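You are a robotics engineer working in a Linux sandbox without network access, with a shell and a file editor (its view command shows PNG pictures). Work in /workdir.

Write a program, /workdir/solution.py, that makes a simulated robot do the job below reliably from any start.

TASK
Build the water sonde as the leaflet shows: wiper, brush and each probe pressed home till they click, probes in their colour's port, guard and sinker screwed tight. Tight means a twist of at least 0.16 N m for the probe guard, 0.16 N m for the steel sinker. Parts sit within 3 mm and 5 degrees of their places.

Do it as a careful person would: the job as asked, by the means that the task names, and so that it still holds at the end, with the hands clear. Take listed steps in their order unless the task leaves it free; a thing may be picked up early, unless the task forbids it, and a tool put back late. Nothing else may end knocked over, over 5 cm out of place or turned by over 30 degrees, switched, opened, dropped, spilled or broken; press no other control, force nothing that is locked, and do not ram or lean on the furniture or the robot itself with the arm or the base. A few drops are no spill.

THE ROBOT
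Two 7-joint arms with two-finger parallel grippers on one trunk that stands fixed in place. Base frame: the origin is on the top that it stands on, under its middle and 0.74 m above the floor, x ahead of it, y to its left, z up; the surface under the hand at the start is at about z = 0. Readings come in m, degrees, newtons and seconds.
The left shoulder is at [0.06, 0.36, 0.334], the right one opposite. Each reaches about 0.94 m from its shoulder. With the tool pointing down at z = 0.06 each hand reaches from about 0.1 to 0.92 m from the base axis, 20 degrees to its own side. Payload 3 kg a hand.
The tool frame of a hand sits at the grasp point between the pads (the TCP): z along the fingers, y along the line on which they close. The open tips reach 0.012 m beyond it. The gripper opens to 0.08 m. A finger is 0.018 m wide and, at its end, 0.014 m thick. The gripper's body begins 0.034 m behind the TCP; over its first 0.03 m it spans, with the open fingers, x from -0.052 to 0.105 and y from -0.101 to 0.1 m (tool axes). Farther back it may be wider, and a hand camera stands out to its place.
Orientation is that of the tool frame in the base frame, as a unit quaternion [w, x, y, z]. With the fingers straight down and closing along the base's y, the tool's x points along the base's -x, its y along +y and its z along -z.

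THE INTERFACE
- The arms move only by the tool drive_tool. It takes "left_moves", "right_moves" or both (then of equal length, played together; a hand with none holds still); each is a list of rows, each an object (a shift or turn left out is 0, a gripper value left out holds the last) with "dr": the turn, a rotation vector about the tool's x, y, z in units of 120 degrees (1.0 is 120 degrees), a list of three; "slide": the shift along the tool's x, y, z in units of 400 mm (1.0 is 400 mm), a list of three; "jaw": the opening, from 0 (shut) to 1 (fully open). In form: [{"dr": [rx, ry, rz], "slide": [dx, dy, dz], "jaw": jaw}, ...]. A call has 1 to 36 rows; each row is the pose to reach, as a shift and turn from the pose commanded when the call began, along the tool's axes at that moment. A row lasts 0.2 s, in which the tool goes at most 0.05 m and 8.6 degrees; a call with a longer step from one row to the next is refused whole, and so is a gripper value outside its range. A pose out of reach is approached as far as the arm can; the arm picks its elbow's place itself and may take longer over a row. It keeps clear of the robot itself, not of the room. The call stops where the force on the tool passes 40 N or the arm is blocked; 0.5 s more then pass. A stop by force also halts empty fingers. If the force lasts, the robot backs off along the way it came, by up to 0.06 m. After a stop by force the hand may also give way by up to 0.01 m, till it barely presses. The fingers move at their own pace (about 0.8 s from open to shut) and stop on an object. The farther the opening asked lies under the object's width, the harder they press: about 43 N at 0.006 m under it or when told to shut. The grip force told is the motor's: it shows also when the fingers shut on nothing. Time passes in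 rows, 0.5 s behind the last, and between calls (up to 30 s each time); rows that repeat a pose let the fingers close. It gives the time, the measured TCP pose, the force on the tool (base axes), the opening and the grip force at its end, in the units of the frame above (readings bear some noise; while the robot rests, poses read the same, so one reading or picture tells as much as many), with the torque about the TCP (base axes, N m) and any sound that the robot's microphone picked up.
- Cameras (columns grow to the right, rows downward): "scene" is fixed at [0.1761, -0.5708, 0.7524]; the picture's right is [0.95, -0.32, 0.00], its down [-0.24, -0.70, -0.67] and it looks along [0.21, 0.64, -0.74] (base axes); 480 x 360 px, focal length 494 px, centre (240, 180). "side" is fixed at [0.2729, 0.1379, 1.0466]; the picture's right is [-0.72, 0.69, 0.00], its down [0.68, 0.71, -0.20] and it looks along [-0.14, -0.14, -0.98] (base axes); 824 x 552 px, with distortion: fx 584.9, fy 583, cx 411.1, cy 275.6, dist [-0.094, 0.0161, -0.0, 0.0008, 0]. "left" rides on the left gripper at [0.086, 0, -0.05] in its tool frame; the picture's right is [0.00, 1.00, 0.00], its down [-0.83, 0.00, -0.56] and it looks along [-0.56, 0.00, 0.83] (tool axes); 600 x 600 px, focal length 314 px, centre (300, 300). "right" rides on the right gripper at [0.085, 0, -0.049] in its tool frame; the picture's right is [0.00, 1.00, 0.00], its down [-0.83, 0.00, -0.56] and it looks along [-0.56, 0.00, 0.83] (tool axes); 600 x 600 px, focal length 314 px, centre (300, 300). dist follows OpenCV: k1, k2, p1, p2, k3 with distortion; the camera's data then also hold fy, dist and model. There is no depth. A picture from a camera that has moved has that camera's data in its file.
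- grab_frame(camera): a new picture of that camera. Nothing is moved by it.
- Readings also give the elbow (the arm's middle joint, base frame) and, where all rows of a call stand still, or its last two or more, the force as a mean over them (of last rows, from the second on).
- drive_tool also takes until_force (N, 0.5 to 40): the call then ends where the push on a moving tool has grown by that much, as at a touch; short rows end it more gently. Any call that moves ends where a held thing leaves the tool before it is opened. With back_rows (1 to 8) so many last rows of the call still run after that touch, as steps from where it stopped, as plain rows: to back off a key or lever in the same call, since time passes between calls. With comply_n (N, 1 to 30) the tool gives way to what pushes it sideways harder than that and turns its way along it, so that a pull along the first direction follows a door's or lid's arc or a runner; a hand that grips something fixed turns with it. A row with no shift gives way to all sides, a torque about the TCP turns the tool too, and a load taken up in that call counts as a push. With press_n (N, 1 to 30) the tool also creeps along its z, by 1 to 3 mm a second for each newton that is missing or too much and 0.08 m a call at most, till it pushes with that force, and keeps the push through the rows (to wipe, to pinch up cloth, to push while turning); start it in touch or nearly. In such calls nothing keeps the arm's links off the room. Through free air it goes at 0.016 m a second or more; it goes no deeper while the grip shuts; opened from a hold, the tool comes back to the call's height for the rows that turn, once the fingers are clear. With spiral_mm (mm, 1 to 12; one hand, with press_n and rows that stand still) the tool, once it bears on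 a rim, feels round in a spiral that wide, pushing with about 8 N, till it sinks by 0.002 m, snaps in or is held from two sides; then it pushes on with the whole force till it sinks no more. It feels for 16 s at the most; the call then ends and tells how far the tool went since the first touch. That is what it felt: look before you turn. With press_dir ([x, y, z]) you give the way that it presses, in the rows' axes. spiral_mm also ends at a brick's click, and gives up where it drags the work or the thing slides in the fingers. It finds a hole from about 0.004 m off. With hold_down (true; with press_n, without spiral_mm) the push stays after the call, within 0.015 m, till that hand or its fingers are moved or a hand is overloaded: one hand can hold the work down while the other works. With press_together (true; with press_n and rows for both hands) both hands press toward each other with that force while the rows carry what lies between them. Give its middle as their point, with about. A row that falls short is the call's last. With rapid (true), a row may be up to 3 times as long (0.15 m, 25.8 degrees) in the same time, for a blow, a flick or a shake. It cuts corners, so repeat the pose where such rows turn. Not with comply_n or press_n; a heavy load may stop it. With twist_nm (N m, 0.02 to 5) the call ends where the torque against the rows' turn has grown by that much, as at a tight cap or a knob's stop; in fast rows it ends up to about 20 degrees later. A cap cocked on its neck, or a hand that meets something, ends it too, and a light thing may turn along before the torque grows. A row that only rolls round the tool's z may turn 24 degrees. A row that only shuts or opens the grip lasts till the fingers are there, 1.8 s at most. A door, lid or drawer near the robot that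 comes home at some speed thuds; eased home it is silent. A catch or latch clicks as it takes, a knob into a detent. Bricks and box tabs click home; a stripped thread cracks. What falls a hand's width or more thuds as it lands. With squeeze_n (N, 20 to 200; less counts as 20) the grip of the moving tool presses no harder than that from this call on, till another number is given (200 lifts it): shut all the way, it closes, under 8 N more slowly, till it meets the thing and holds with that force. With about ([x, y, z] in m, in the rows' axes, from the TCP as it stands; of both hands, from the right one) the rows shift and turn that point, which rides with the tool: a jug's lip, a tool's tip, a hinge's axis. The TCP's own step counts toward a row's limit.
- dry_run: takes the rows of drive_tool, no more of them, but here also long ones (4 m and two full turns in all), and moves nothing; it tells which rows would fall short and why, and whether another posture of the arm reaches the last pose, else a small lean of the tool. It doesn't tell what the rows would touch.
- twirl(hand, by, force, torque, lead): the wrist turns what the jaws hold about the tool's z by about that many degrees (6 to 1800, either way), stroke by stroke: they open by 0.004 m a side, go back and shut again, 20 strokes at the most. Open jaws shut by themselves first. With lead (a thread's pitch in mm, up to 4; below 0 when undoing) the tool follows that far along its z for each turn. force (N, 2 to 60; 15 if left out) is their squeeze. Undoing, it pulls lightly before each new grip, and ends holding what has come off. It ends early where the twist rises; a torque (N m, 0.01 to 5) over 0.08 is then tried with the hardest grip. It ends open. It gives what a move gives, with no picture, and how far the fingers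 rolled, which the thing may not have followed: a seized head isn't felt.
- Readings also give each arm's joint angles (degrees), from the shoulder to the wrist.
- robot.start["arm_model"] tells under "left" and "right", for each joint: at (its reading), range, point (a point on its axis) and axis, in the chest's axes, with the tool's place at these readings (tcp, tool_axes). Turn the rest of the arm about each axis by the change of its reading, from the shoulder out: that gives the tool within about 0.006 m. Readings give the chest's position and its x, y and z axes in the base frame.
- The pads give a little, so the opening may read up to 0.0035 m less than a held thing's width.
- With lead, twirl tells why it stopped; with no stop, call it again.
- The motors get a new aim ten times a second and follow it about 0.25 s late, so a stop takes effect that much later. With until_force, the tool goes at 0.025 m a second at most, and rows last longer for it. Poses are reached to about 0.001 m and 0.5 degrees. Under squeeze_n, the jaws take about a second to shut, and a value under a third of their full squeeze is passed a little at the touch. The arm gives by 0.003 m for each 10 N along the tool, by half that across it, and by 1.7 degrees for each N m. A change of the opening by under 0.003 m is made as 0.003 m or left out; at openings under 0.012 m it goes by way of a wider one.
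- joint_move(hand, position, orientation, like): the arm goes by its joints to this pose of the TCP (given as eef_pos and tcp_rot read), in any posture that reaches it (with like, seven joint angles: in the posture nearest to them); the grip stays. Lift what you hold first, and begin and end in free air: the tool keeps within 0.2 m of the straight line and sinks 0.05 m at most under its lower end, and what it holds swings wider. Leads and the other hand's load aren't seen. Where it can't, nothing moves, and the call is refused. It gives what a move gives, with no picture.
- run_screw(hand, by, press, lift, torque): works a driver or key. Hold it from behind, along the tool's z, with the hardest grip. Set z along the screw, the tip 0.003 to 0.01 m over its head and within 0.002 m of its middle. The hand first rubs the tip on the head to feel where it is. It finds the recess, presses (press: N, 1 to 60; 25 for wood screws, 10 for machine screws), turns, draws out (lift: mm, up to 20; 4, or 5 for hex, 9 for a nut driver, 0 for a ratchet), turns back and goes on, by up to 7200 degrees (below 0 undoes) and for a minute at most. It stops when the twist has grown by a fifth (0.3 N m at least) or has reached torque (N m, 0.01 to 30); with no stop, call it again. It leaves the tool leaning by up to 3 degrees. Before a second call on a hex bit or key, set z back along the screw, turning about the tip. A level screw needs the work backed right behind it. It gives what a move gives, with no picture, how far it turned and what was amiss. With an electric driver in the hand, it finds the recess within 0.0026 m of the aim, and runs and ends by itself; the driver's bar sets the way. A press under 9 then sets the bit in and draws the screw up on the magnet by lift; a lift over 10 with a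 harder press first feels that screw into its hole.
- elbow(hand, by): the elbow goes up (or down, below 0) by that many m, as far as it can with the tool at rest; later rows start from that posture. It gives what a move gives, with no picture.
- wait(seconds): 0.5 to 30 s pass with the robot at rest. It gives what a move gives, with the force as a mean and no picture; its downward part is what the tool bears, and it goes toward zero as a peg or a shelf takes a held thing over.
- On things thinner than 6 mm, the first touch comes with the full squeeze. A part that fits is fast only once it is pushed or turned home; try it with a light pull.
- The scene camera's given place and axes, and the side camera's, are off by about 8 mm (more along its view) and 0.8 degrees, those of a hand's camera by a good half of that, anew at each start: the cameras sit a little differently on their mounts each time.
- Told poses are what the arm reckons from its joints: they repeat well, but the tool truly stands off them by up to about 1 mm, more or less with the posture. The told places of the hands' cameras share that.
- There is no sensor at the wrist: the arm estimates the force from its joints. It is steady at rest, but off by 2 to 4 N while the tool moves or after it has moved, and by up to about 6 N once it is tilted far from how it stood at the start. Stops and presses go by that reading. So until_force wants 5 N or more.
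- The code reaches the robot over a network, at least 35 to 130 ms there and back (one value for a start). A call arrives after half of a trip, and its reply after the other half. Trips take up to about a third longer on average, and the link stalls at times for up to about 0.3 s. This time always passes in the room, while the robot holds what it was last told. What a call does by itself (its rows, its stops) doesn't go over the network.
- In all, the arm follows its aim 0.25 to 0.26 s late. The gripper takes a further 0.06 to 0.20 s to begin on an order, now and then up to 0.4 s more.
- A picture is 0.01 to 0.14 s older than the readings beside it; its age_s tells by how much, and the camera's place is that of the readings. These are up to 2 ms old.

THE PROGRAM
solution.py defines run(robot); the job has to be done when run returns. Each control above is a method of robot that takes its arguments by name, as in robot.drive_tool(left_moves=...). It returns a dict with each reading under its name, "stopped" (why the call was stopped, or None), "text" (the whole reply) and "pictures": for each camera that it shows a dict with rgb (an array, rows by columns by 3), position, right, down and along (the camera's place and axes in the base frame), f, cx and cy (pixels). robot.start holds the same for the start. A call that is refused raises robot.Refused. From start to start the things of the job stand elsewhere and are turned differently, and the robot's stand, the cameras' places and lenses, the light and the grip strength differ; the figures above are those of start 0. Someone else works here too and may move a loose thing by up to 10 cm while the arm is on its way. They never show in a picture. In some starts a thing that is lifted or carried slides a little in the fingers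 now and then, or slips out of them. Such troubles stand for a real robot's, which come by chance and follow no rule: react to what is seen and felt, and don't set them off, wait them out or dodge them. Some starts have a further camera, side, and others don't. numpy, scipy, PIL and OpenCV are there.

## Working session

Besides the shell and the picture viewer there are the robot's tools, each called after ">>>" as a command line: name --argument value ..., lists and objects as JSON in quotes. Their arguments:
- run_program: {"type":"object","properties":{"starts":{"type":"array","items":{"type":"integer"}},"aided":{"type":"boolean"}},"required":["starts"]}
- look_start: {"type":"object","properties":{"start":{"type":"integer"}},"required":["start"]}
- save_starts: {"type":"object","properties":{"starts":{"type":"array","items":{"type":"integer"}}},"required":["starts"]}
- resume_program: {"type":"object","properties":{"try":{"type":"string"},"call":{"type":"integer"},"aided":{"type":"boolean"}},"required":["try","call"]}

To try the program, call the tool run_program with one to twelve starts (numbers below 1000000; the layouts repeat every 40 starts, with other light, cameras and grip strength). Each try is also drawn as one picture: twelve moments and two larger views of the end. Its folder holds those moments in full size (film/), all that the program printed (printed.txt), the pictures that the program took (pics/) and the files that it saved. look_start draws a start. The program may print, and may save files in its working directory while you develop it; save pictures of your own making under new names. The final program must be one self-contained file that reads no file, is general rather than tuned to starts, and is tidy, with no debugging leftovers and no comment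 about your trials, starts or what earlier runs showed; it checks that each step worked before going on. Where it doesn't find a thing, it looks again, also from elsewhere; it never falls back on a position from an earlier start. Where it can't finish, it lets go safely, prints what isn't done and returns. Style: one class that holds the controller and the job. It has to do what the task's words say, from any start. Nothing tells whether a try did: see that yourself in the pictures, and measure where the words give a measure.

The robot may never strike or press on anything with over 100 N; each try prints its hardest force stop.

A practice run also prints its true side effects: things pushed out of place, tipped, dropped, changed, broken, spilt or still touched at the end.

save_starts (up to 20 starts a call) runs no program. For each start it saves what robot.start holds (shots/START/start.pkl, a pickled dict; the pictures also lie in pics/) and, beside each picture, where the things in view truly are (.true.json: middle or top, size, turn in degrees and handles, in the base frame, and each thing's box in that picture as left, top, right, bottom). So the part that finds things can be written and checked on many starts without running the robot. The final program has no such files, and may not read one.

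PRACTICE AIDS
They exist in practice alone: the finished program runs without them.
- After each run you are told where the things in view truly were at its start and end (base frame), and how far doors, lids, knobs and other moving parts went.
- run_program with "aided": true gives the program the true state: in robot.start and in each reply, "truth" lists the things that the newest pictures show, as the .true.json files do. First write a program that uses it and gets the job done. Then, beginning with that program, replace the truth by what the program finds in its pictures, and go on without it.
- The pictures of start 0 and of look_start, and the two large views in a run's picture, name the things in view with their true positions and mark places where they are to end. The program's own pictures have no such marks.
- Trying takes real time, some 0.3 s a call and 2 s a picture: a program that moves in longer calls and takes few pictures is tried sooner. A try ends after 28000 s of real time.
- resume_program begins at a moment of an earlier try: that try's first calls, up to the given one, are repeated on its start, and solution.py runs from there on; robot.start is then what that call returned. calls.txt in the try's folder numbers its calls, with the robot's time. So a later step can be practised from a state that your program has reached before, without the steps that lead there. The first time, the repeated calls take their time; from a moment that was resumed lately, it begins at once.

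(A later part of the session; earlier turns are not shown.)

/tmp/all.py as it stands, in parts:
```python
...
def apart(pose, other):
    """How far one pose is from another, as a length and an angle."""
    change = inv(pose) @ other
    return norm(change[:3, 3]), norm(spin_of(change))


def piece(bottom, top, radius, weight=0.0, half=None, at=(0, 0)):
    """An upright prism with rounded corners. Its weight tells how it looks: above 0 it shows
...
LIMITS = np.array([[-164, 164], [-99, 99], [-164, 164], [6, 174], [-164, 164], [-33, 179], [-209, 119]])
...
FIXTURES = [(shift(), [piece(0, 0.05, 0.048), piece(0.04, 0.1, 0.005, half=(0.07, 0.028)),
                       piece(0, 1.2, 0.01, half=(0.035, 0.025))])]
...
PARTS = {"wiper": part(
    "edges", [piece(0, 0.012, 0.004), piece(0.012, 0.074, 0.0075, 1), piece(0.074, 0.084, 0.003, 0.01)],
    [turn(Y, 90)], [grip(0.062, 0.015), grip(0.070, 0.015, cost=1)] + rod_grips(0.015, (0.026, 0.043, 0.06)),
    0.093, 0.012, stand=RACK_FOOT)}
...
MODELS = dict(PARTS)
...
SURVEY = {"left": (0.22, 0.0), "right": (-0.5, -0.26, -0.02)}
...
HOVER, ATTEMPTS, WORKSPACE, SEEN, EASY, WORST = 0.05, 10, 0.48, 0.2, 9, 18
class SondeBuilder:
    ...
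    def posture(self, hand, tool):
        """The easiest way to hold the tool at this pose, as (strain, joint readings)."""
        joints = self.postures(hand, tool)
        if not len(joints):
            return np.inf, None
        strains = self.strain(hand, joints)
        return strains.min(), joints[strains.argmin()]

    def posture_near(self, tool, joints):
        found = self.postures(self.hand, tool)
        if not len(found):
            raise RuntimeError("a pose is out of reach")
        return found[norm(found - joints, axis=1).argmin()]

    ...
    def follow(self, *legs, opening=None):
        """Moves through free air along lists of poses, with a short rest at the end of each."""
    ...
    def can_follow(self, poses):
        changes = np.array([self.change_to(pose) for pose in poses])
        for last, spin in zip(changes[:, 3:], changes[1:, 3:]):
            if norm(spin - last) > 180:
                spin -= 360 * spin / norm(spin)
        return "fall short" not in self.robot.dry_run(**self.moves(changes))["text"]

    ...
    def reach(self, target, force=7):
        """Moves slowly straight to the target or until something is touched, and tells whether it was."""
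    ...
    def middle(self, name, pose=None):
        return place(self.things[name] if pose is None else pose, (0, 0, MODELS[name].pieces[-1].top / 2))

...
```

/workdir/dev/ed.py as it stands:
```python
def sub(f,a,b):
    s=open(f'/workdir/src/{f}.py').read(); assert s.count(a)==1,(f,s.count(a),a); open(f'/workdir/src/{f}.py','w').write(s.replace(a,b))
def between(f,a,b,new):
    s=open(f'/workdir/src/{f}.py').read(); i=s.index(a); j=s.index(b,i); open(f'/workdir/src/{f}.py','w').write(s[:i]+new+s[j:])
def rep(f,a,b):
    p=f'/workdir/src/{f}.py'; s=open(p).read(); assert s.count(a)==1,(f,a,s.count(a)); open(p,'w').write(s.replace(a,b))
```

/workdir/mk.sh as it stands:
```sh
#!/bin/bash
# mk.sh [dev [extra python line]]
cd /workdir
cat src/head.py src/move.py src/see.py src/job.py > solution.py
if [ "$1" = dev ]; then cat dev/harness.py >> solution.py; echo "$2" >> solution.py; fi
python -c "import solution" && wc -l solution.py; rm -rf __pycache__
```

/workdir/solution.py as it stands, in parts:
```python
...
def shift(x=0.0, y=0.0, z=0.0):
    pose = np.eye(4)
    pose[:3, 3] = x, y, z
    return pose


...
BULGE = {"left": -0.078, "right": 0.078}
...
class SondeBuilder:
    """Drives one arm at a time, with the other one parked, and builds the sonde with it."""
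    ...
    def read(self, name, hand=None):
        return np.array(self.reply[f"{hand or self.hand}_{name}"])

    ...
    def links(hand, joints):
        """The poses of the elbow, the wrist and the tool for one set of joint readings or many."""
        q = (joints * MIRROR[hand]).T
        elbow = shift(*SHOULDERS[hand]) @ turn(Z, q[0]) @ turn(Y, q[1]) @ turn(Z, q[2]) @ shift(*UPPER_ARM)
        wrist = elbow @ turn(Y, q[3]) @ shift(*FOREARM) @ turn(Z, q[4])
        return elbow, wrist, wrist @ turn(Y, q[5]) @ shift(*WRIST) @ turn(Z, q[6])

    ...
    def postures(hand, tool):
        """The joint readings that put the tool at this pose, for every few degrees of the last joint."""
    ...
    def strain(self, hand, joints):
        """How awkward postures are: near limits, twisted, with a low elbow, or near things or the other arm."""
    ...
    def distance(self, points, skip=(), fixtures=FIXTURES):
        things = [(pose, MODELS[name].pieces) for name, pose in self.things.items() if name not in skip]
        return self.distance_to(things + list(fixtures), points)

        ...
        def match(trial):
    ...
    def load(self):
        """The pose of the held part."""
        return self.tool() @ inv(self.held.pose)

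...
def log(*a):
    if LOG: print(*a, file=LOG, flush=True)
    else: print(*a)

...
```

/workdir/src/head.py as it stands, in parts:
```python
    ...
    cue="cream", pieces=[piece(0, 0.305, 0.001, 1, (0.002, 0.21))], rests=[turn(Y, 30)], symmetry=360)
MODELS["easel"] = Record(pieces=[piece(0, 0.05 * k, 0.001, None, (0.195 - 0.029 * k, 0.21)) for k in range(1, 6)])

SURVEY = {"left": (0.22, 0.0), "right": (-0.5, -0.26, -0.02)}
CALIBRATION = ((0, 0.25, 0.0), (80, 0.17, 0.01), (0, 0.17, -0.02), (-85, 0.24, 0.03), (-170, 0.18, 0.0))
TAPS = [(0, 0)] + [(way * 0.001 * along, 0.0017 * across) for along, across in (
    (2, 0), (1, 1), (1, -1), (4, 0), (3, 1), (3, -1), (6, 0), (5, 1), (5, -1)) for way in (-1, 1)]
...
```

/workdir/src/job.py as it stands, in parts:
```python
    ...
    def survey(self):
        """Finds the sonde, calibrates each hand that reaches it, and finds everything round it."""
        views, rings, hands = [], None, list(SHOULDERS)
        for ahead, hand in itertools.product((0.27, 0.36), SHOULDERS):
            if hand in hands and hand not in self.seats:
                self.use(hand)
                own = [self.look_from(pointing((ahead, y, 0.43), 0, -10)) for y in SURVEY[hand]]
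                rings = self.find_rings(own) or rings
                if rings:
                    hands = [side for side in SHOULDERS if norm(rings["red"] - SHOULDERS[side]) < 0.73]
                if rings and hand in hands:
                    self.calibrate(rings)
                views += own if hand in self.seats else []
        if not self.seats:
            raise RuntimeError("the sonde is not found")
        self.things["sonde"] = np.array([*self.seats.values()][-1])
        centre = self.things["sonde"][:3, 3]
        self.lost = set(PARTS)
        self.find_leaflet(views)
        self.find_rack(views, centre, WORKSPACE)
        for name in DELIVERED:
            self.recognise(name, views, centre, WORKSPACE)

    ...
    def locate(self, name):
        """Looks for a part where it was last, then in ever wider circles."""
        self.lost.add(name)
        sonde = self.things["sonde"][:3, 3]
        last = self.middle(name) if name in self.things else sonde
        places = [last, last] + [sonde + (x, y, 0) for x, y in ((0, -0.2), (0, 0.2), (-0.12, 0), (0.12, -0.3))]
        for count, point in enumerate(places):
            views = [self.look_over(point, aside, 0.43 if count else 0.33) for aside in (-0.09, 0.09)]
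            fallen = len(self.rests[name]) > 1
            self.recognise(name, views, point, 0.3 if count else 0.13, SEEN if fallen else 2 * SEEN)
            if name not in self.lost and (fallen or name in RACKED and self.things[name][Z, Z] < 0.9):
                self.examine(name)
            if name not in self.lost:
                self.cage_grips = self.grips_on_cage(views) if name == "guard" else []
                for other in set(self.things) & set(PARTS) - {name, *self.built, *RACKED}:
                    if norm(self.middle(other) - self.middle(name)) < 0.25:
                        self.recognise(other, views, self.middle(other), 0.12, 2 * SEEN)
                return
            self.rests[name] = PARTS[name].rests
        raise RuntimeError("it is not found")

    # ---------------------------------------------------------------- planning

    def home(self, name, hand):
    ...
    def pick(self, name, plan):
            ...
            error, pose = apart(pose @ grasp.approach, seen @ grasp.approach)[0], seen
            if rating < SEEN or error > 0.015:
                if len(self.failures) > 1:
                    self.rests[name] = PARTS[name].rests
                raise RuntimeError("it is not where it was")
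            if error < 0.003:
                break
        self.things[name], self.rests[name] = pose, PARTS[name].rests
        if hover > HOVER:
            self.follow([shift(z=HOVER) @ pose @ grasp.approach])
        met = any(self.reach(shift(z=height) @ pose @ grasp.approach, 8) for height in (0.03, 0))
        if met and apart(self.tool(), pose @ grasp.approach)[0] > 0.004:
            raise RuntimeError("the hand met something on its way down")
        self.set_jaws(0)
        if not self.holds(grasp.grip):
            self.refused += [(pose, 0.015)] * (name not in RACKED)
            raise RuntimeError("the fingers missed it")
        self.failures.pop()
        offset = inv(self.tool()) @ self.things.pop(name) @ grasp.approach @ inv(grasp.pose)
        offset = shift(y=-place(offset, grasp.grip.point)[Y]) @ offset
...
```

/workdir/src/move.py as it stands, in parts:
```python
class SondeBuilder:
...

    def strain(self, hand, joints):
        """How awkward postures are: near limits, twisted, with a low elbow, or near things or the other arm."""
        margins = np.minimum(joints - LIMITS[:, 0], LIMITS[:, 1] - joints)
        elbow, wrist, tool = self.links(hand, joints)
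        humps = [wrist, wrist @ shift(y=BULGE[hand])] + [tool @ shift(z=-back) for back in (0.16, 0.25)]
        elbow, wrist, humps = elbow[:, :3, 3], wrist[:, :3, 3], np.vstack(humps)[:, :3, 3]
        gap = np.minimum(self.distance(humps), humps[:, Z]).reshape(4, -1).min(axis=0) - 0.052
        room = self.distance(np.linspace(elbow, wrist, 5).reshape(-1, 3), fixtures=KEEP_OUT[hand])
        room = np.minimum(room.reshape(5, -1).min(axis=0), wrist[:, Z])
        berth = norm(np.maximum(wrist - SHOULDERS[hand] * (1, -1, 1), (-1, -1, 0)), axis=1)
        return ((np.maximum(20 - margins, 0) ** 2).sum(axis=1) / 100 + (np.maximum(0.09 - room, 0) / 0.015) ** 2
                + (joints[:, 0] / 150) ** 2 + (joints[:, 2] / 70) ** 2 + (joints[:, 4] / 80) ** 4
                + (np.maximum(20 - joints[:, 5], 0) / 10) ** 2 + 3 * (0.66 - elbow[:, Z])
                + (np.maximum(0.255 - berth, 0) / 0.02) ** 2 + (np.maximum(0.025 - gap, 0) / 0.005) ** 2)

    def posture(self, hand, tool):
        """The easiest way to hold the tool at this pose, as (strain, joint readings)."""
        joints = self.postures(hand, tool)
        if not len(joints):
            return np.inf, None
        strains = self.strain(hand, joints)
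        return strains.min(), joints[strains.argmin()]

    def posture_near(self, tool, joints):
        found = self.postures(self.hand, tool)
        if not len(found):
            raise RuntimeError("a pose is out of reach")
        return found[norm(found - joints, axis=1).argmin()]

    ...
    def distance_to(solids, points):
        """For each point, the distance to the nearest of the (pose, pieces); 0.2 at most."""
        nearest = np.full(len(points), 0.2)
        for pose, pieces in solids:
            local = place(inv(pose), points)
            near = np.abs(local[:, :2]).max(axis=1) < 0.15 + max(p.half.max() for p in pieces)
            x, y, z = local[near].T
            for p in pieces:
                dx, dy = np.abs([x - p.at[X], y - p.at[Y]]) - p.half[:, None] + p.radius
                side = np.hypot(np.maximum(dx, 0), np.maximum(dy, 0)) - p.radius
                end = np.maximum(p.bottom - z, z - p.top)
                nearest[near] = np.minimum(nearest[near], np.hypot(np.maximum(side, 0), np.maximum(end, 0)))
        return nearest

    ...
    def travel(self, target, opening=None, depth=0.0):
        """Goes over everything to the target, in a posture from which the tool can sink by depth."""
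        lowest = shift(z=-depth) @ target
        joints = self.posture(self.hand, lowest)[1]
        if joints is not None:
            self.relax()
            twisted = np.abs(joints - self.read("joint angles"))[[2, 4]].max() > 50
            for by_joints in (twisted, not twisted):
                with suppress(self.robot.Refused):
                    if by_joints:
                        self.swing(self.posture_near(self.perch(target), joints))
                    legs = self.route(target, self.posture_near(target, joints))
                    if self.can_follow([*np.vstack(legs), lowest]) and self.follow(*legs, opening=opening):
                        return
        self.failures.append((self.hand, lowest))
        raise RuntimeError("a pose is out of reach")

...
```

View /tmp/m.png

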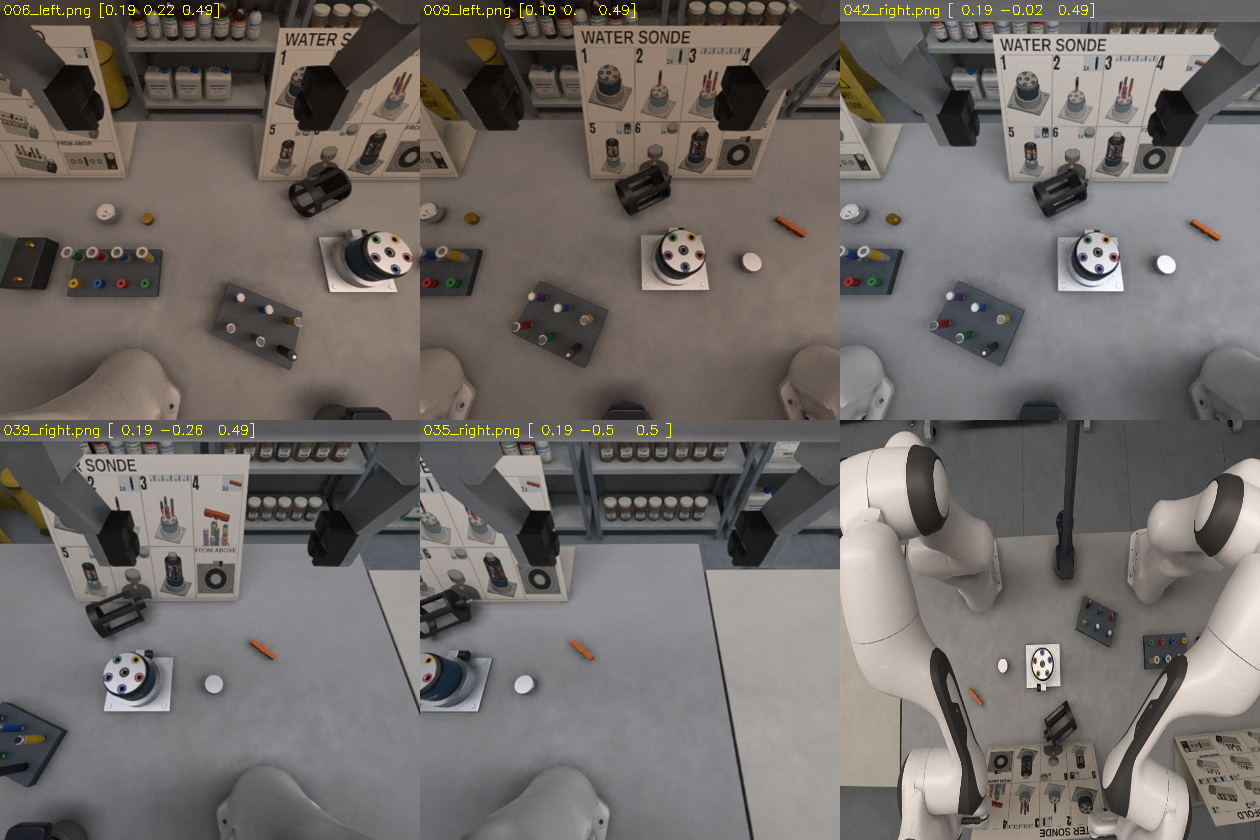

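```bash
cd /workdir && cat dev/fake.py | head -40; cat > /tmp/a.py <<'E'
import sys, glob, re, pickle, numpy as np
sys.path.insert(0, '/workdir')
import solution as S
np.set_printoptions(precision=2, suppress=True, linewidth=200)
def state(run, n):
    fs = sorted(glob.glob(f'/workdir/runs/{run}/state_*.pkl'), key=lambda f: int(f.split('_')[-1][:-4]))
    f = [f for f in fs if int(f.split('_')[-1][:-4]) <= n][-1]
    b = S.SondeBuilder.__new__(S.SondeBuilder); b.__dict__.update(pickle.load(open(f, 'rb'))); return b
def gap(b, hand, q):
    elbow, wrist, tool = b.links(hand, q)
    humps = [wrist, wrist @ S.shift(y=S.BULGE[hand])] + [tool @ S.shift(z=-back) for back in (0.16, 0.25)]
    h = np.vstack(humps)[:, :3, 3]
    return (np.minimum(b.distance(h), h[:, 2]).reshape(4, -1) - 0.052).T
b = state('060_start359', 457); q = np.array([[24, 25, 14, 140, -21, 16, -78.]])
print('actual', gap(b, 'right', q) * 1e3, b.strain('right', q), b.links('right', q)[0][0, :3, 3])
tool = S.shift(z=-0.018) @ b.links('right', q)[2][0]
Q = b.postures('right', tool); st = b.strain('right', Q); G = gap(b, 'right', Q)
for i in np.argsort(Q[:, 6]):
    if st[i] < 60 and abs(Q[i, 4]) < 70 and Q[i, 1] > 0: print(Q[i].round(0), round(st[i], 1), G[i] * 1e3, b.links('right', Q[i])[0][2, 3].round(3))
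E
/tmp/py /tmp/a.py
```

```text
import sys,pickle,glob,time,json
src=''.join(open(f'/workdir/{f}.py').read() for f in('src/head','src/move','src/see','src/job','dev/harness'))
open('/tmp/all.py','w').write(src); exec(compile(src,'/tmp/all.py','exec'))
class Refused(Exception): pass
def records(run):
    out=[]; f=open(glob.glob(f'/workdir/runs/{run}*/rec.pkl')[0],'rb')
    while True:
        try: out.append(pickle.load(f))
        except EOFError: return out
def decode(reply): return dict(reply,pictures={c:dict(p,rgb=cv2.imdecode(p['rgb'],1)) for c,p in reply['pictures'].items()})
class Replay:
    """Plays back a recorded try; stops where the program leaves the record."""
    def __init__(s,run,upto=10**9):
        s.rec=records(run); s.start=decode(s.rec[0][2]); s.Refused=Refused; s.n=0; s.truth={}; s.upto=upto
    def __getattr__(s,name):
        def call(**kw):
            s.n+=1
            if s.n>=len(s.rec) or s.n>s.upto or s.rec[s.n][0]!=name: raise EOFError(s.n)
            r=s.rec[s.n][2]
            if isinstance(r,str): raise Refused(r)
            for t in r.get('truth') or []: s.truth[t['name']]=t
            return decode(r)
        return call
def draw(b,view,items,s=2):
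    im=np.clip(view.rgb[...,::-1]*170/np.median(view.light),0,255).astype(np.uint8); im[~view.clear]=im[~view.clear]*0.75; im=cv2.resize(im,None,fx=s,fy=s,interpolation=cv2.INTER_CUBIC)
    for n,p in items:
        if p is not None:
            for w,o in b.outlines(view,MODELS[n],p): cv2.polylines(im,[np.round(((o+.5)*s-.5)*16).astype(np.int32)],True,(0,255,255),1,cv2.LINE_AA,4)
    return np.ascontiguousarray(im[::-1,::-1])
def allviews(run,b=None):
    """Every picture of a try as a view, with the call number and the truth at that time."""
    rec=records(run); b=b or Dev(Record(start=decode(rec[0][2]),Refused=Refused,truth={},n=0)); last=rec[0][2]; V=[]
    for n,(name,kw,r) in enumerate(rec):
        if isinstance(r,str): continue
        if 'left_finger_gap' in r: last=r
        if name=='grab_frame':
            h=kw['camera']; b.reply=last; v=b.make_view(decode(r)['pictures'][h],h,b.tool(h),last[h+'_finger_gap']); v.n=n; v.truth={t['name']:t for t in r.get('truth') or []}; V.append(v)
    return b,V
def surveyed(run):
    """Replays the calibration of a try and returns the builder and all views."""
actual [[56.88  4.88 37.89 73.84]] [16.64] [ 0.24 -0.26  0.59]
[ 29.  28.   9. 139. -18.  13. -80.] 52.3 [ 48.15 -10.89  37.85  61.92] 0.576
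[ 26.  28.  12. 139. -22.  14. -77.] 39.3 [52.21 -6.07 37.85 61.92] 0.575
[ 23.  28.  14. 139. -26.  14. -74.] 27.7 [56.21 -1.   37.85 61.92] 0.574
[ 20.  29.  16. 138. -30.  15. -71.] 17.8 [60.14  4.23 37.85 61.92] 0.573
[ 17.  29.  19. 138. -35.  16. -68.] 10.1 [63.99  9.56 37.85 61.92] 0.571
[ 13.  30.  22. 137. -39.  17. -65.] 4.6 [67.77 14.94 37.85 61.92] 0.569
[  9.  31.  25. 137. -43.  19. -62.] 1.4 [71.46 20.35 37.85 61.92] 0.566
[  5.  32.  29. 136. -48.  20. -59.] 0.6 [75.06 25.77 37.85 61.92] 0.562
[  1.  34.  33. 136. -52.  22. -56.] 0.7 [78.57 31.16 37.85 61.92] 0.557
[ -4.  36.  37. 135. -57.  25. -53.] 0.9 [81.98 36.52 37.85 61.92] 0.551
[ -9.  39.  42. 134. -62.  28. -50.] 1.1 [85.29 41.84 37.85 61.92] 0.541
[-15.  43.  48. 134. -68.  33. -47.] 1.4 [88.49 47.09 37.85 61.92] 0.527
```

```bash
cd /workdir && cat > dev/post.py <<'E'
import sys, glob, re, pickle, numpy as np
sys.path.insert(0, '/workdir')
import solution as S
np.set_printoptions(precision=1, suppress=True, linewidth=200)
def state(run, n):
    fs = sorted(glob.glob(f'{run}/state_*.pkl'), key=lambda f: int(f.split('_')[-1][:-4]))
    f = [f for f in fs if int(f.split('_')[-1][:-4]) <= n][-1]
    b = S.SondeBuilder.__new__(S.SondeBuilder); b.__dict__.update(pickle.load(open(f, 'rb'))); return b
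def gap(b, hand, q):
    elbow, wrist, tool = b.links(hand, q)
    humps = [wrist, wrist @ S.shift(y=S.BULGE[hand])] + [tool @ S.shift(z=-back) for back in (0.16, 0.25)]
    h = np.vstack(humps)[:, :3, 3]
    return (np.minimum(b.distance(h), h[:, 2]).reshape(4, -1) - 0.052).min(axis=0)
rows = []
for run in sorted(glob.glob('/workdir/runs/05[34]*') + glob.glob('/workdir/runs/060*')):
    try: L = open(run + '/log.txt').read().split('\n')
    except OSError: continue
    for a, l in zip(L, L[1:]):
        m = re.match(r'\s*#(\d+) t\S+ (\w) 1  p\[(.*?)\].* q\[(.*?)\]', l)
        if m and "'until_force': 8" in a or m and "press_n" in a:
            n, hand, q = int(m[1]), {'l': 'left', 'r': 'right'}[m[2]], np.array(m[4].split(), float)
            try: b = state(run, n)
            except IndexError: continue
            tool = b.links(hand, q)[2]
            Q = b.postures(hand, tool)
            if not len(Q): continue
            G = gap(b, hand, Q); st = b.strain(hand, Q); st0 = st - (np.maximum(0.025 - G, 0) / 0.005) ** 2
            i, j = st.argmin(), st0.argmin()
            g = gap(b, hand, q[None])[0]
            rows.append((run[-12:], n, hand[0], g * 1e3, G[i] * 1e3, G[j] * 1e3, np.linalg.norm(q - Q[j]), (q - Q[j])[[0, 2, 4]], [G[np.linalg.norm(Q - Q[j], axis=1) < r].min() * 1e3 for r in (15, 30, 45)], tool[:3, 3] * 100))
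d = np.array([r[6] for r in rows]); print(len(rows), 'distance to the no-gap best, percentiles', np.percentile(d, [25, 50, 75, 90, 95, 99]))
for r in sorted(rows, key=lambda r: r[3])[:22]: print(r[0], r[1], r[2], 'gap actual %.0f planned %.0f nogap %.0f  dist %.0f' % r[3:7], r[7], np.array(r[8]), r[9])
print('worst-of-neighbours under 15 mm:', [sum(r[8][k] < 15 for r in rows) for k in range(3)], 'under 25:', [sum(r[8][k] < 25 for r in rows) for k in range(3)])
E
/tmp/py /workdir/dev/post.py
```

```text
434 distance to the no-gap best, percentiles [  7.   18.8  35.8  55.9  71.1 113.6]
053_start309 350 l gap actual -23 planned 26 nogap 8  dist 37 [ 18.1 -14.6  22.2] [ -4.6 -16.2 -26.8] [12.7 -8.7  1.7]
060_start361 60 r gap actual 2 planned 26 nogap 13  dist 39 [ 24. -21.  18.] [9.6 4.  1.6] [19.   9.   7.4]
054_start321 112 r gap actual 3 planned 25 nogap 2  dist 5 [-3.1  2.8 -2.8] [-0.  -0.7 -0.7] [16.2 13.   6.3]
053_start279 134 r gap actual 3 planned 26 nogap -0  dist 30 [-17.   15.4 -15.7] [-0.6 -0.6 -0.6] [14.  14.8  6.2]
060_start359 61 r gap actual 4 planned 26 nogap -8  dist 23 [-13.7  12.1 -11.2] [-11.3 -15.1 -15.4] [16.4 10.3  7.1]
053_start279 63 r gap actual 4 planned 26 nogap -8  dist 23 [-13.7  12.  -11.2] [-11.1 -14.9 -15.2] [16.3 10.4  7.2]
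060_start353 61 r gap actual 4 planned 28 nogap -0  dist 36 [-22.1  19.  -16.7] [-0.2 -0.2 -0.2] [15.6  6.1  6.9]
060_start362 97 r gap actual 5 planned 26 nogap 11  dist 11 [ 6.6 -5.6  5.5] [ 6.3 -1.7 -8.6] [17.7  6.4  6. ]
060_start362 115 r gap actual 5 planned 26 nogap -4  dist 30 [-17.1  15.3 -15.5] [-4.8 -4.8 -4.8] [15.2 13.5  6.7]
060_start361 111 r gap actual 5 planned 28 nogap 5  dist 0 [ 0. -0.  0.] [3.6 3.  3. ] [16.6 13.2  7. ]
053_start287 116 r gap actual 6 planned 24 nogap 18  dist 17 [10.7 -9.   8.3] [ 12.2  -0.1 -12.2] [15.6  3.1  6.5]
053_start278 386 l gap actual 8 planned 28 nogap 9  dist 9 [ 6.4 -6.1  1.4] [9.  5.4 5.4] [19.4 -3.9 11.3]
060_start360 63 r gap actual 8 planned 25 nogap -2  dist 23 [-13.6  12.1 -11.2] [-4.5 -6.5 -6.5] [16.8 11.3  7.2]
054_start320 61 r gap actual 8 planned 27 nogap -1  dist 20 [-12.2  10.9  -9.8] [-3.5 -6.1 -6.1] [16.8 11.1  7.2]
060_start359 180 r gap actual 9 planned 26 nogap 4  dist 25 [-13.9  12.6 -12.9] [3.6 3.6 3.6] [14.9 14.8  6.4]
060_start363 164 r gap actual 9 planned 24 nogap 20  dist 18 [ 8.7 -7.2 11.2] [11.7  5.3  1.2] [41.2 -2.4  1.1]
054_start328 215 l gap actual 12 planned 29 nogap -7  dist 40 [-27.8  24.7 -12.7] [ -6.7 -12.9 -19. ] [14.1  0.4  7.6]
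054_start333 95 r gap actual 12 planned 28 nogap 20  dist 22 [ 13.3 -11.5  11.1] [16.4 10.9  8.5] [19.6  8.8  6.1]
054_start321 336 l gap actual 12 planned 23 nogap 19  dist 23 [ 13.4 -11.8  11.4] [15.9 11.3 10.1] [18.5 -8.5  1.4]
053_start309 200 l gap actual 12 planned 39 nogap 39  dist 59 [-26.7  26.3 -37.2] [31.6 24.6 18.3] [ 19.5 -23.    1.6]
053_start282 98 r gap actual 12 planned 28 nogap 8  dist 8 [-5.   4.3 -4.2] [  3.1  -5.  -12.1] [17.4  7.1  6.5]
054_start323 247 r gap actual 13 planned 26 nogap 17  dist 9 [ 4.5 -3.7  5.6] [10.5  5.4  2.8] [40.7 -2.2  1.3]
worst-of-neighbours under 15 mm: [np.int64(36), np.int64(42), np.int64(47)] under 25: [np.int64(56), np.int64(63), np.int64(67)]
```

```bash
cd /workdir && sed -i 's/return (np.minimum(b.distance(h), h\[:, 2\])/return (np.minimum(b.distance(h, fixtures=FIX), h[:, 2])/; s/^def gap(b, hand, q):/def gap(b, hand, q, FIX=()):/; s/st0 = st - (np.maximum(0.025 - G, 0) \/ 0.005) \*\* 2/GF = gap(b, hand, Q, S.FIXTURES); b2 = state(run, n); b2.things = {}; st0 = st - (np.maximum(0.025 - GF, 0) \/ 0.005) ** 2 + (np.maximum(0.025 - gap(b2, hand, Q, S.FIXTURES), 0) \/ 0.005) ** 2/' dev/post.py && /tmp/py /workdir/dev/post.py
```

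```text
434 distance to the no-gap best, percentiles [  7.7  18.8  35.1  53.6  62.6 113.6]
060_start363 164 r gap actual 9 planned 24 nogap 20  dist 18 [ 8.7 -7.2 11.2] [11.7  5.3  1.2] [41.2 -2.4  1.1]
053_start309 200 l gap actual 12 planned 39 nogap 39  dist 59 [-26.7  26.3 -37.2] [31.6 24.6 18.3] [ 19.5 -23.    1.6]
054_start323 247 r gap actual 13 planned 26 nogap 17  dist 9 [ 4.5 -3.7  5.6] [10.5  5.4  2.8] [40.7 -2.2  1.3]
053_start287 299 l gap actual 16 planned 16 nogap 16  dist 22 [-10.8   9.2 -14.2] [16.1 16.1 11.1] [ 20.3 -16.9   1.4]
054_start321 308 l gap actual 16 planned 30 nogap 30  dist 23 [-11.5   9.8 -14.2] [21.9 13.4  5.2] [ 24.6 -13.3   1.7]
060_start361 298 l gap actual 16 planned 32 nogap 32  dist 25 [-12.6  10.8 -15.7] [23.6 15.1  6.8] [ 24.6 -13.3   1.7]
060_start357 228 l gap actual 17 planned 17 nogap 17  dist 34 [-19.8  21.4 -13.8] [17.3 17.3 17.3] [17.  -7.5  4. ]
054_start329 344 r gap actual 18 planned 24 nogap 9  dist 27 [ 16.  -13.1  13.9] [5.8 4.5 4.5] [ 25.5 -69.1   1.6]
060_start357 197 r gap actual 19 planned 19 nogap 19  dist 0 [0. 0. 0.] [19.3 19.3 19.3] [ 20.5 -11.5   7.9]
053_start278 507 l gap actual 20 planned 36 nogap 36  dist 90 [-51.6  46.1 -43.6] [33.5 28.5 24.6] [23.1 -3.5  1.6]
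054_start336 173 l gap actual 21 planned 48 nogap 48  dist 40 [ 19.6 -15.8  25. ] [38.3 29.1 20.9] [41.7  5.   1.8]
054_start320 315 l gap actual 22 planned 30 nogap 30  dist 104 [-44.   43.4 -38.1] [29.9 27.4 25.1] [20.2 -2.   2.2]
054_start320 350 r gap actual 24 planned 34 nogap 34  dist 117 [-51.6  49.3 -41.7] [34.  31.3 28.7] [20.   0.8  2.6]
054_start331 216 r gap actual 25 planned 25 nogap 25  dist 27 [ 19.2 -18.4   2.4] [25.3 25.3 25.3] [ 20.7 -20.8   7.9]
060_start354 302 l gap actual 27 planned 38 nogap 38  dist 19 [ -9.3   8.4 -11.7] [29.3 21.4 14.2] [ 26.4 -16.7   1.6]
054_start333 324 r gap actual 28 planned 28 nogap 28  dist 12 [ 7.6 -6.8  4.3] [28.1 28.1 28.1] [19.8 -2.3  2.3]
054_start328 336 r gap actual 28 planned 28 nogap 28  dist 52 [ 25.2 -19.5  33. ] [28.4 28.4 28.4] [ 49.2 -22.8   1.3]
060_start362 202 l gap actual 28 planned 25 nogap 3  dist 112 [-46.6  69.2 -55.6] [-0.  -2.  -3.2] [47.7 -9.7  4.5]
060_start358 316 l gap actual 29 planned 36 nogap 36  dist 44 [-25.6  23.1 -23. ] [34.2 31.  29. ] [32.1 -5.4  1.6]
054_start330 212 r gap actual 29 planned 29 nogap 29  dist 51 [-33.   30.6 -18.5] [28.9 28.9 28.9] [32.4 -6.3  4.1]
060_start358 286 l gap actual 30 planned 39 nogap 39  dist 15 [-7.1  5.6 -9.6] [31.7 24.8 16.4] [28.7 -8.4  1.8]
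060_start358 360 l gap actual 31 planned 42 nogap 42  dist 61 [-34.3  30.8 -29.9] [39.1 34.9 32. ] [22.3 -4.8  1.5]
worst-of-neighbours under 15 mm: [np.int64(5), np.int64(6), np.int64(9)] under 25: [np.int64(10), np.int64(15), np.int64(17)]
```

```bash
cd /workdir && cp -r src /tmp/src_060 && cat > /tmp/e2.py <<'E'
from ed import *
between('move', '    def strain(self, hand, joints):', '        room = self.distance(np.linspace(elbow', '''    def wrist_room(self, hand, joints, fixtures=()):
        """How far the bulky wrist is from things and from the top, in each of these postures."""
        _, wrist, tool = self.links(hand, joints)
        humps = np.vstack([wrist, wrist @ shift(y=BULGE[hand]), tool @ shift(z=-0.16), tool @ shift(z=-0.25)])[:, :3, 3]
        return np.minimum(self.distance(humps, fixtures=fixtures), humps[:, Z]).reshape(4, -1).min(axis=0) - 0.052

    def strain(self, hand, joints):
        """How awkward postures are: near limits, twisted, with a low elbow, or near things or the other arm."""
        margins = np.minimum(joints - LIMITS[:, 0], LIMITS[:, 1] - joints)
        elbow, wrist, _ = np.array(self.links(hand, joints))[..., :3, 3]
        gap = self.wrist_room(hand, joints, FIXTURES)
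''')
between('move', '    def posture(self, hand, tool):', '    def posture_near', '''    def posture(self, hand, tool):
        """The easiest way to hold the tool at this pose, as (strain, joint readings).
        The arm picks its elbow's place itself, so the postures round that one must keep off things as well."""
        joints = self.postures(hand, tool)
        if not len(joints):
            return np.inf, None
        strains = self.strain(hand, joints)
        best = joints[strains.argmin()]
        gap = self.wrist_room(hand, joints[norm(joints - best, axis=1) < 45]).min()
        return strains.min() + (max(0.012 - gap, 0) / 0.005) ** 2, best

''')
rep('move', '''                    if self.can_follow([*np.vstack(legs), lowest]) and self.follow(*legs, opening=opening):
                        return
''', '''                    if self.can_follow([*np.vstack(legs), lowest]) and self.follow(*legs, opening=opening):
                        if self.wrist_room(self.hand, self.posture_near(lowest, self.read("joint angles"))) > 0.008:
                            return
''')
rep('move', '''            near = np.abs(local[:, :2]).max(axis=1) < 0.15 + max(p.half.max() for p in pieces)''',
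 '''            near = np.abs(local[:, :2]).max(axis=1) < 0.15 + max((p.half + np.abs(p.at)).max() for p in pieces)''')
rep('head', '''for k in range(1, 6)])

SURVEY''', '''for k in range(1, 6)])
MODELS["next job"] = Record(pieces=[piece(0, 0.11, 0.001, None, (0.12, 0.35), (0.04, 0.76)),
                                    piece(0, 0.27, 0.001, None, (0.2, 0.3), (0.42, 0.81))])

SURVEY''')
rep('job', '''        self.lost = set(PARTS)
''', '''        self.things["next job"] = shift(*centre)
        self.lost = set(PARTS)
''')
rep('job', '''        """Finds the sonde, calibrates each hand that reaches it, and finds everything round it."""''',
'''        """Finds the sonde, calibrates each hand that reaches it, and finds everything round it.
        The bench beyond the rack belongs to another job, and is kept out of.""" '''.rstrip())
rep('job', '''        last = self.middle(name) if name in self.things else sonde
''', '''        known = self.things.get(name)
        last = sonde if known is None else self.middle(name)
''')
rep('job', '''                return
            self.rests[name] = PARTS[name].rests
        raise RuntimeError("it is not found")''', '''                return
            self.rests[name] = PARTS[name].rests
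            if known is not None:
                self.things[name] = known
        raise RuntimeError("it is not found")''')
rep('job', '''        if hover > HOVER:
            self.follow([shift(z=HOVER) @ pose @ grasp.approach])
        met = any(self.reach(shift(z=height) @ pose @ grasp.approach, 8) for height in (0.03, 0))
        if met and apart(self.tool(), pose @ grasp.approach)[0] > 0.004:''', '''        tool = pose @ grasp.approach
        if hover > HOVER:
            self.follow([shift(z=HOVER) @ tool])
        along_fingers = (0, 0, 1) - tool[Z, Y] * tool[:3, Y]
        met = any(self.reach(shift(*back * along_fingers) @ tool, 8) for back in (0.03, 0))
        if met and apart(self.tool(), tool)[0] > 0.004:''')
E
/tmp/py /tmp/e2.py && awk 'length>120' src/*.py; cat dev/pl.py; cat dev/pl2.py
```

```text
from fake import *
L=pickle.load(open('layouts.pkl','rb'))
def setup(s):
    d=pickle.load(open(f'/workdir/shots/{s}/start.pkl','rb')); b=SondeBuilder(Record(start=d,Refused=Refused)); b.hand='right'
    c=L[s]['sonde']; c=(0.24,-0.04) if c[0]<0.26 else (0.29,round(c[1]*20)/20); S=shift(*c); b.things['sonde']=S
    b.seats={h:S for h in SHOULDERS if norm(S[:2,3]-SHOULDERS[h][:2])<0.7}
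    b.ports={k:turn(Z,a+180)@shift(-PORT_CIRCLE) for k,a in{'red':-108,'yellow':-36,'green':36,'blue':180,'purple':108}.items()}
    T={t['name']:t for t in L[s]['things'] if t['name']!='leaflet' or abs(t['centre'][1]-c[1])<0.3}
    w=T['wiper motor']; rack=shift(*w['centre'][:2])@turn(Z,w['yaw'])@shift(-0.05,0.025); b.things['rack']=rack
    for n,cell in zip(RACKED,((.05,-.025),(-.05,-.025),(.05,.025),(0,-.025),(0,.025),(-.05,.025))): b.things[n]=shift(*place(rack,(*cell,RACK_FOOT)))
    if 'leaflet' in T: t=T['leaflet']; b.things['easel']=shift(*t['centre'][:2])@turn(Z,t['yaw']+90)@shift(0.098)
    else: b.things['easel']=shift(0.70,c[1])
    b.things['leaflet']=b.things['easel']@shift(-0.195)@MODELS['leaflet'].rests[0]
    t=T['wiper brush']; b.things['brush']=shift(*t['centre'][:2])@turn(Z,t['yaw'])
    t=T['probe guard']; b.things['guard']=true_guard(dict(t,yaw=t['yaw']+7.6)); b.things['sinker']=shift(*T['steel sinker']['centre'][:2])
    return b
ROLL=0
def tag(p): return f"{p.hand[0]}{'w' if p.grasp.grip.width==0.068 else 'x' if p.grasp.grip.rough else ''}{f'[{p.grasp.grip.skew}]' if p.grasp.grip.skew else ''}{p.grasp.tilt or ''}{'~' if p.grasp.cost>p.grasp.grip.cost+abs(p.grasp.tilt)/12+0.5 else ''}:{p.cost:.0f}"
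def steps(b,n):
    txt=''
    for k in range(6):
        if n=='guard': b.cage_roll=lambda *a:ROLL; b.cage_grips=b.grips_on_cage([])
        p=b.plan(n)
        q=None if p and (n in RACKED and b.things[n][Z,Z]>.9 or p.cost<EASY+4*k) else b.plan_aside(n)
        if p and not(q and q.cost+3<p.cost): b.hand=p.hand; return txt+tag(p)
        m=n
        if not q:
            sp={o:norm(b.middle(o)-b.middle(n)) for o in DELIVERED if o not in (n,*b.built)}
            for m in sorted(sp,key=sp.get):
                if sp[m]<0.19:
                    if m=='guard': b.cage_roll=lambda *a:ROLL; b.cage_grips=b.grips_on_cage([])
                    q=b.plan_aside(m,n)
                    if q: txt+=f'({m})'; break
        if not q: return txt+'FAIL'
        b.hand=q.hand; g=b.best_goal(m,q.hand,q.grasp,q.goals)[1]; r=PARTS[m].rests[int(g[Z,Z]<.9)]
        b.things[m]=min((shift(*b.middle(m,g)[:2])@turn(Z,y)@r for y in range(0,360,5)),key=lambda p:norm((p-g)[:3,X if m=='brush' else Z])); txt+=tag(q)+f"{'S' if g[Z,Z]>.9 else 'L'}>"
    return txt+'LOOP'
def sim(s,names=PARTS):
    b=setup(s); out=[]; t0=time.time()
    for n in PARTS:
        txt=steps(b,n) if n in names else ''
        b.things[n]=b.home(n,b.hand); b.built.append(n); out.append(txt)
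    print(s,' '.join(out),f'{time.time()-t0:.0f}s',flush=True)
if __name__=='__main__':
    for s in map(int,sys.argv[1:]): sim(s,DELIVERED)
from pl import *
import pl
def sim2(s,seed):
    rng=np.random.default_rng(seed*100+s); b=setup(s); out=[]; t0=time.time()
    for n in DELIVERED: b.things[n]=shift(*rng.uniform(-.003,.003,2))@b.things[n]
    for n in PARTS:
        txt=''
        if n=='guard' and b.guard_would_hem_in('sinker'):
            q=b.plan_aside('sinker'); txt='(sinker first '+(tag(q) if q else 'NONE')+')'
            if q: g=b.best_goal('sinker',q.hand,q.grasp,q.goals)[1]; b.things['sinker']=shift(*b.middle('sinker',g)[:2])
        txt+=steps(b,n) if n in DELIVERED else ''
        b.things[n]=b.home(n,b.hand); b.built.append(n); out.append(txt)
    print(s,seed,' '.join(out).strip(),f'{time.time()-t0:.0f}s',flush=True)
if __name__=='__main__':
    sim2(int(sys.argv[1]),int(sys.argv[2]))
```

```bash
cd /workdir && grep -n "def survey" -A3 src/job.py; nproc; cat /tmp/py; sed -i "s/b.things\['sonde'\]=S$/b.things['sonde']=S; b.things['next job']=S/" dev/pl.py && sed -i 's/txt+=steps(b,n) if n in DELIVERED else ..$/txt+=steps(b,n)/' dev/pl2.py && grep -c "next job" dev/pl.py && time (seq 0 39 | xargs -P $(nproc) -I{} /tmp/py /workdir/dev/pl2.py {} 1 2>&1 | sort -n > /tmp/pl_new.txt); cat /tmp/pl_new.txt
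```

```text
143:    def survey(self):
144-        """Finds the sonde, calibrates each hand that reaches it, and finds everything round it.
145-        The bench beyond the rack belongs to another job, and is kept out of."""
146-        views, rings, hands = [], None, list(SHOULDERS)
2
#!/bin/bash
cd /workdir/dev; PYTHONPATH=.:$PYTHONPATH python "$@"
1
Still running in the background as job /tmp/bash_jobs.1000/06228cd75316 (pid 6556).
```

```bash
cat /tmp/pl_new.txt; tail -4 /tmp/bash_jobs.1000/06228cd75316/stderr
```

```text
0 1 r:2 r:3 r:3 r:3 r:2 r:4 l:5 l45:5S>l:2 l25:8 33s
1 1 r:2 r:3 r:3 r:2 r:2 r:4 lw12:7 r35:8S>r:1 l:4 35s
2 1 r-12:3 r:5 r:3 r:3 r:4 r:5 rw12:6 rx55:9S>l:2 l12:4 55s
3 1 r:2 r:2 r:3 r:2 r:2 r:4 r:8 r45:5S>l:2 l:2 36s
4 1 r:2 r:3 r:3 r:2 r:2 r:4 l:5 l35~:7S>l:1 l:3 32s
5 1 r:2 r:2 r:3 r:2 r:2 r:4 rw:6 l80:10S>l:1 l:2 34s
6 1 r:2 r:4 r:3 r:2 r:3 r:4 r-12:7 (sinker first rx:10)r45~:9S>r:1 r-12:3 60s
7 1 l:3 l-12:5 l:3 r:3 l-12:4 r:5 r:5 l67~:10S>l:3 l:3 50s
8 1 r:2 r:4 r:3 r:3 r:2 r:4 l:5 lx-92:6L>r35:5S>l:2 l:3 38s
9 1 r-35:7 r45:8 r-25:6 r-45:11 r-35:9 r-25:12 rw-25:7 r35:6S>r:4 r12:4 48s
10 1 r12:3 r12:5 r:3 r12:4 r:3 r:5 r:5 r67:7S>r:2 l:4 38s
11 1 r:2 r:3 r:3 r:2 r:2 r:4 lw:8 rx45:9S>r:1 r:2 39s
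12 1 r:2 r:4 r:3 r:3 r:2 r:4 rw:6 r55:6S>l:3 l12:3 34s
13 1 r:2 r:2 r:3 r:2 r:2 r:4 r:6 lx92:5L>l35:4S>l:1 l-12:6 42s
14 1 r-35:6 r-35:7 r-25:5 r-25:8 r-25:7 r-25:10 rw-25:7 r35:4S>r:4 r-12:4 51s
15 1 r:2 r:4 r:3 r:2 r:2 r:4 r:5 r-55~:8S>l:2 l:2 33s
16 1 r:2 r:3 r:3 r:2 r:2 r:4 l:6 r35:4S>l:2 l:3 31s
17 1 r:2 r:3 r:3 r:2 r:2 r:4 r:5 l80:9S>l:1 l:3 29s
18 1 r:2 r:3 r:3 r:2 r:2 r:4 rw12:7 l80:9S>l:1 l:2 30s
19 1 r:2 r:2 r:3 r:2 r:2 r:4 rw12:6 lx92:6L>r35:5S>l:2 l:2 38s
20 1 r12:3 r:5 r:3 r:3 r:4 r:5 l:5 rx67:11S>r:2 l25:6 51s
21 1 r:2 r:3 r:3 r:2 r:2 r:4 r:4 rx-45:8S>l:2 l:3 32s
22 1 r:2 r:2 r:3 r:2 r:2 r:4 lw25:11 r35:6S>l:2 l:3 38s
23 1 r:2 r:4 r:3 r:2 r:3 r:4 rw:6 rx45:10S>r:1 r-12:3 42s
24 1 r:2 r:3 r:3 r:2 r:2 r:4 r:4 rx-80:11S>r:1 r12:6 37s
25 1 r-12:3 r:5 r:3 r:3 r:4 r:5 l:5 l45~:9S>l:2 l:2 41s
26 1 r:2 r:3 r:3 r:2 r:2 r:4 rw:6 l35:6S>l:1 l:2 29s
27 1 r:2 r:3 r:3 r:3 r:2 r:4 l:6 r35:6S>r:2 l:3 32s
28 1 r:3 r12:5 r:3 r:4 r:2 r:4 r:5 l45:6S>l:1 l:3 30s
29 1 r-12:3 r:5 l:3 r:3 l:3 l:5 lx[60]:14S>lw12:6 lx92:7L>r35:5S>r:2 l:4 67s
30 1 r:2 r:3 r:3 r:2 r:2 r:4 rw-12:6 r67:7S>l:2 l12:5 31s
31 1 r:2 r:2 r:3 r:2 r:2 r:4 rw:6 l80~:11S>l:1 l:3 35s
32 1 r:2 r:2 r:3 r:2 r:2 r:4 r:5 l35~:7S>l:1 l:2 33s
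33 1 r-12:3 r12:6 r:3 r:3 r:4 r:5 rw12:6 lx-92:7L>r35:5S>r:2 r12:3 50s
34 1 r:2 r:3 r:3 r:2 r:2 r:4 l:5 l35:6S>l:1 l:3 30s
35 1 r:2 r:3 r:3 r:2 r:2 r:4 r:5 lx92:7L>r35:4S>r:2 r:3 36s
36 1 r:2 r:2 r:3 r:2 r:2 r:4 lw:7 r35:4S>l:2 l:3 29s
37 1 r:2 r:3 r:3 r:2 r:2 r:4 r:5 rx67:12S>r:1 l:3 38s
38 1 r12:3 r12:5 r:3 r12:4 r:3 r:4 l:7 lx-35:8S>l:2 l12:3 44s
39 1 r:2 r:3 r:3 r:3 r:2 r:4 l:6 r35:4S>l:2 l:3 31s

real	13m8.999s
user	25m44.635s
sys	0m1.726s
```

```bash
cd /workdir && ./mk.sh dev
```

```text
1637 solution.py
```

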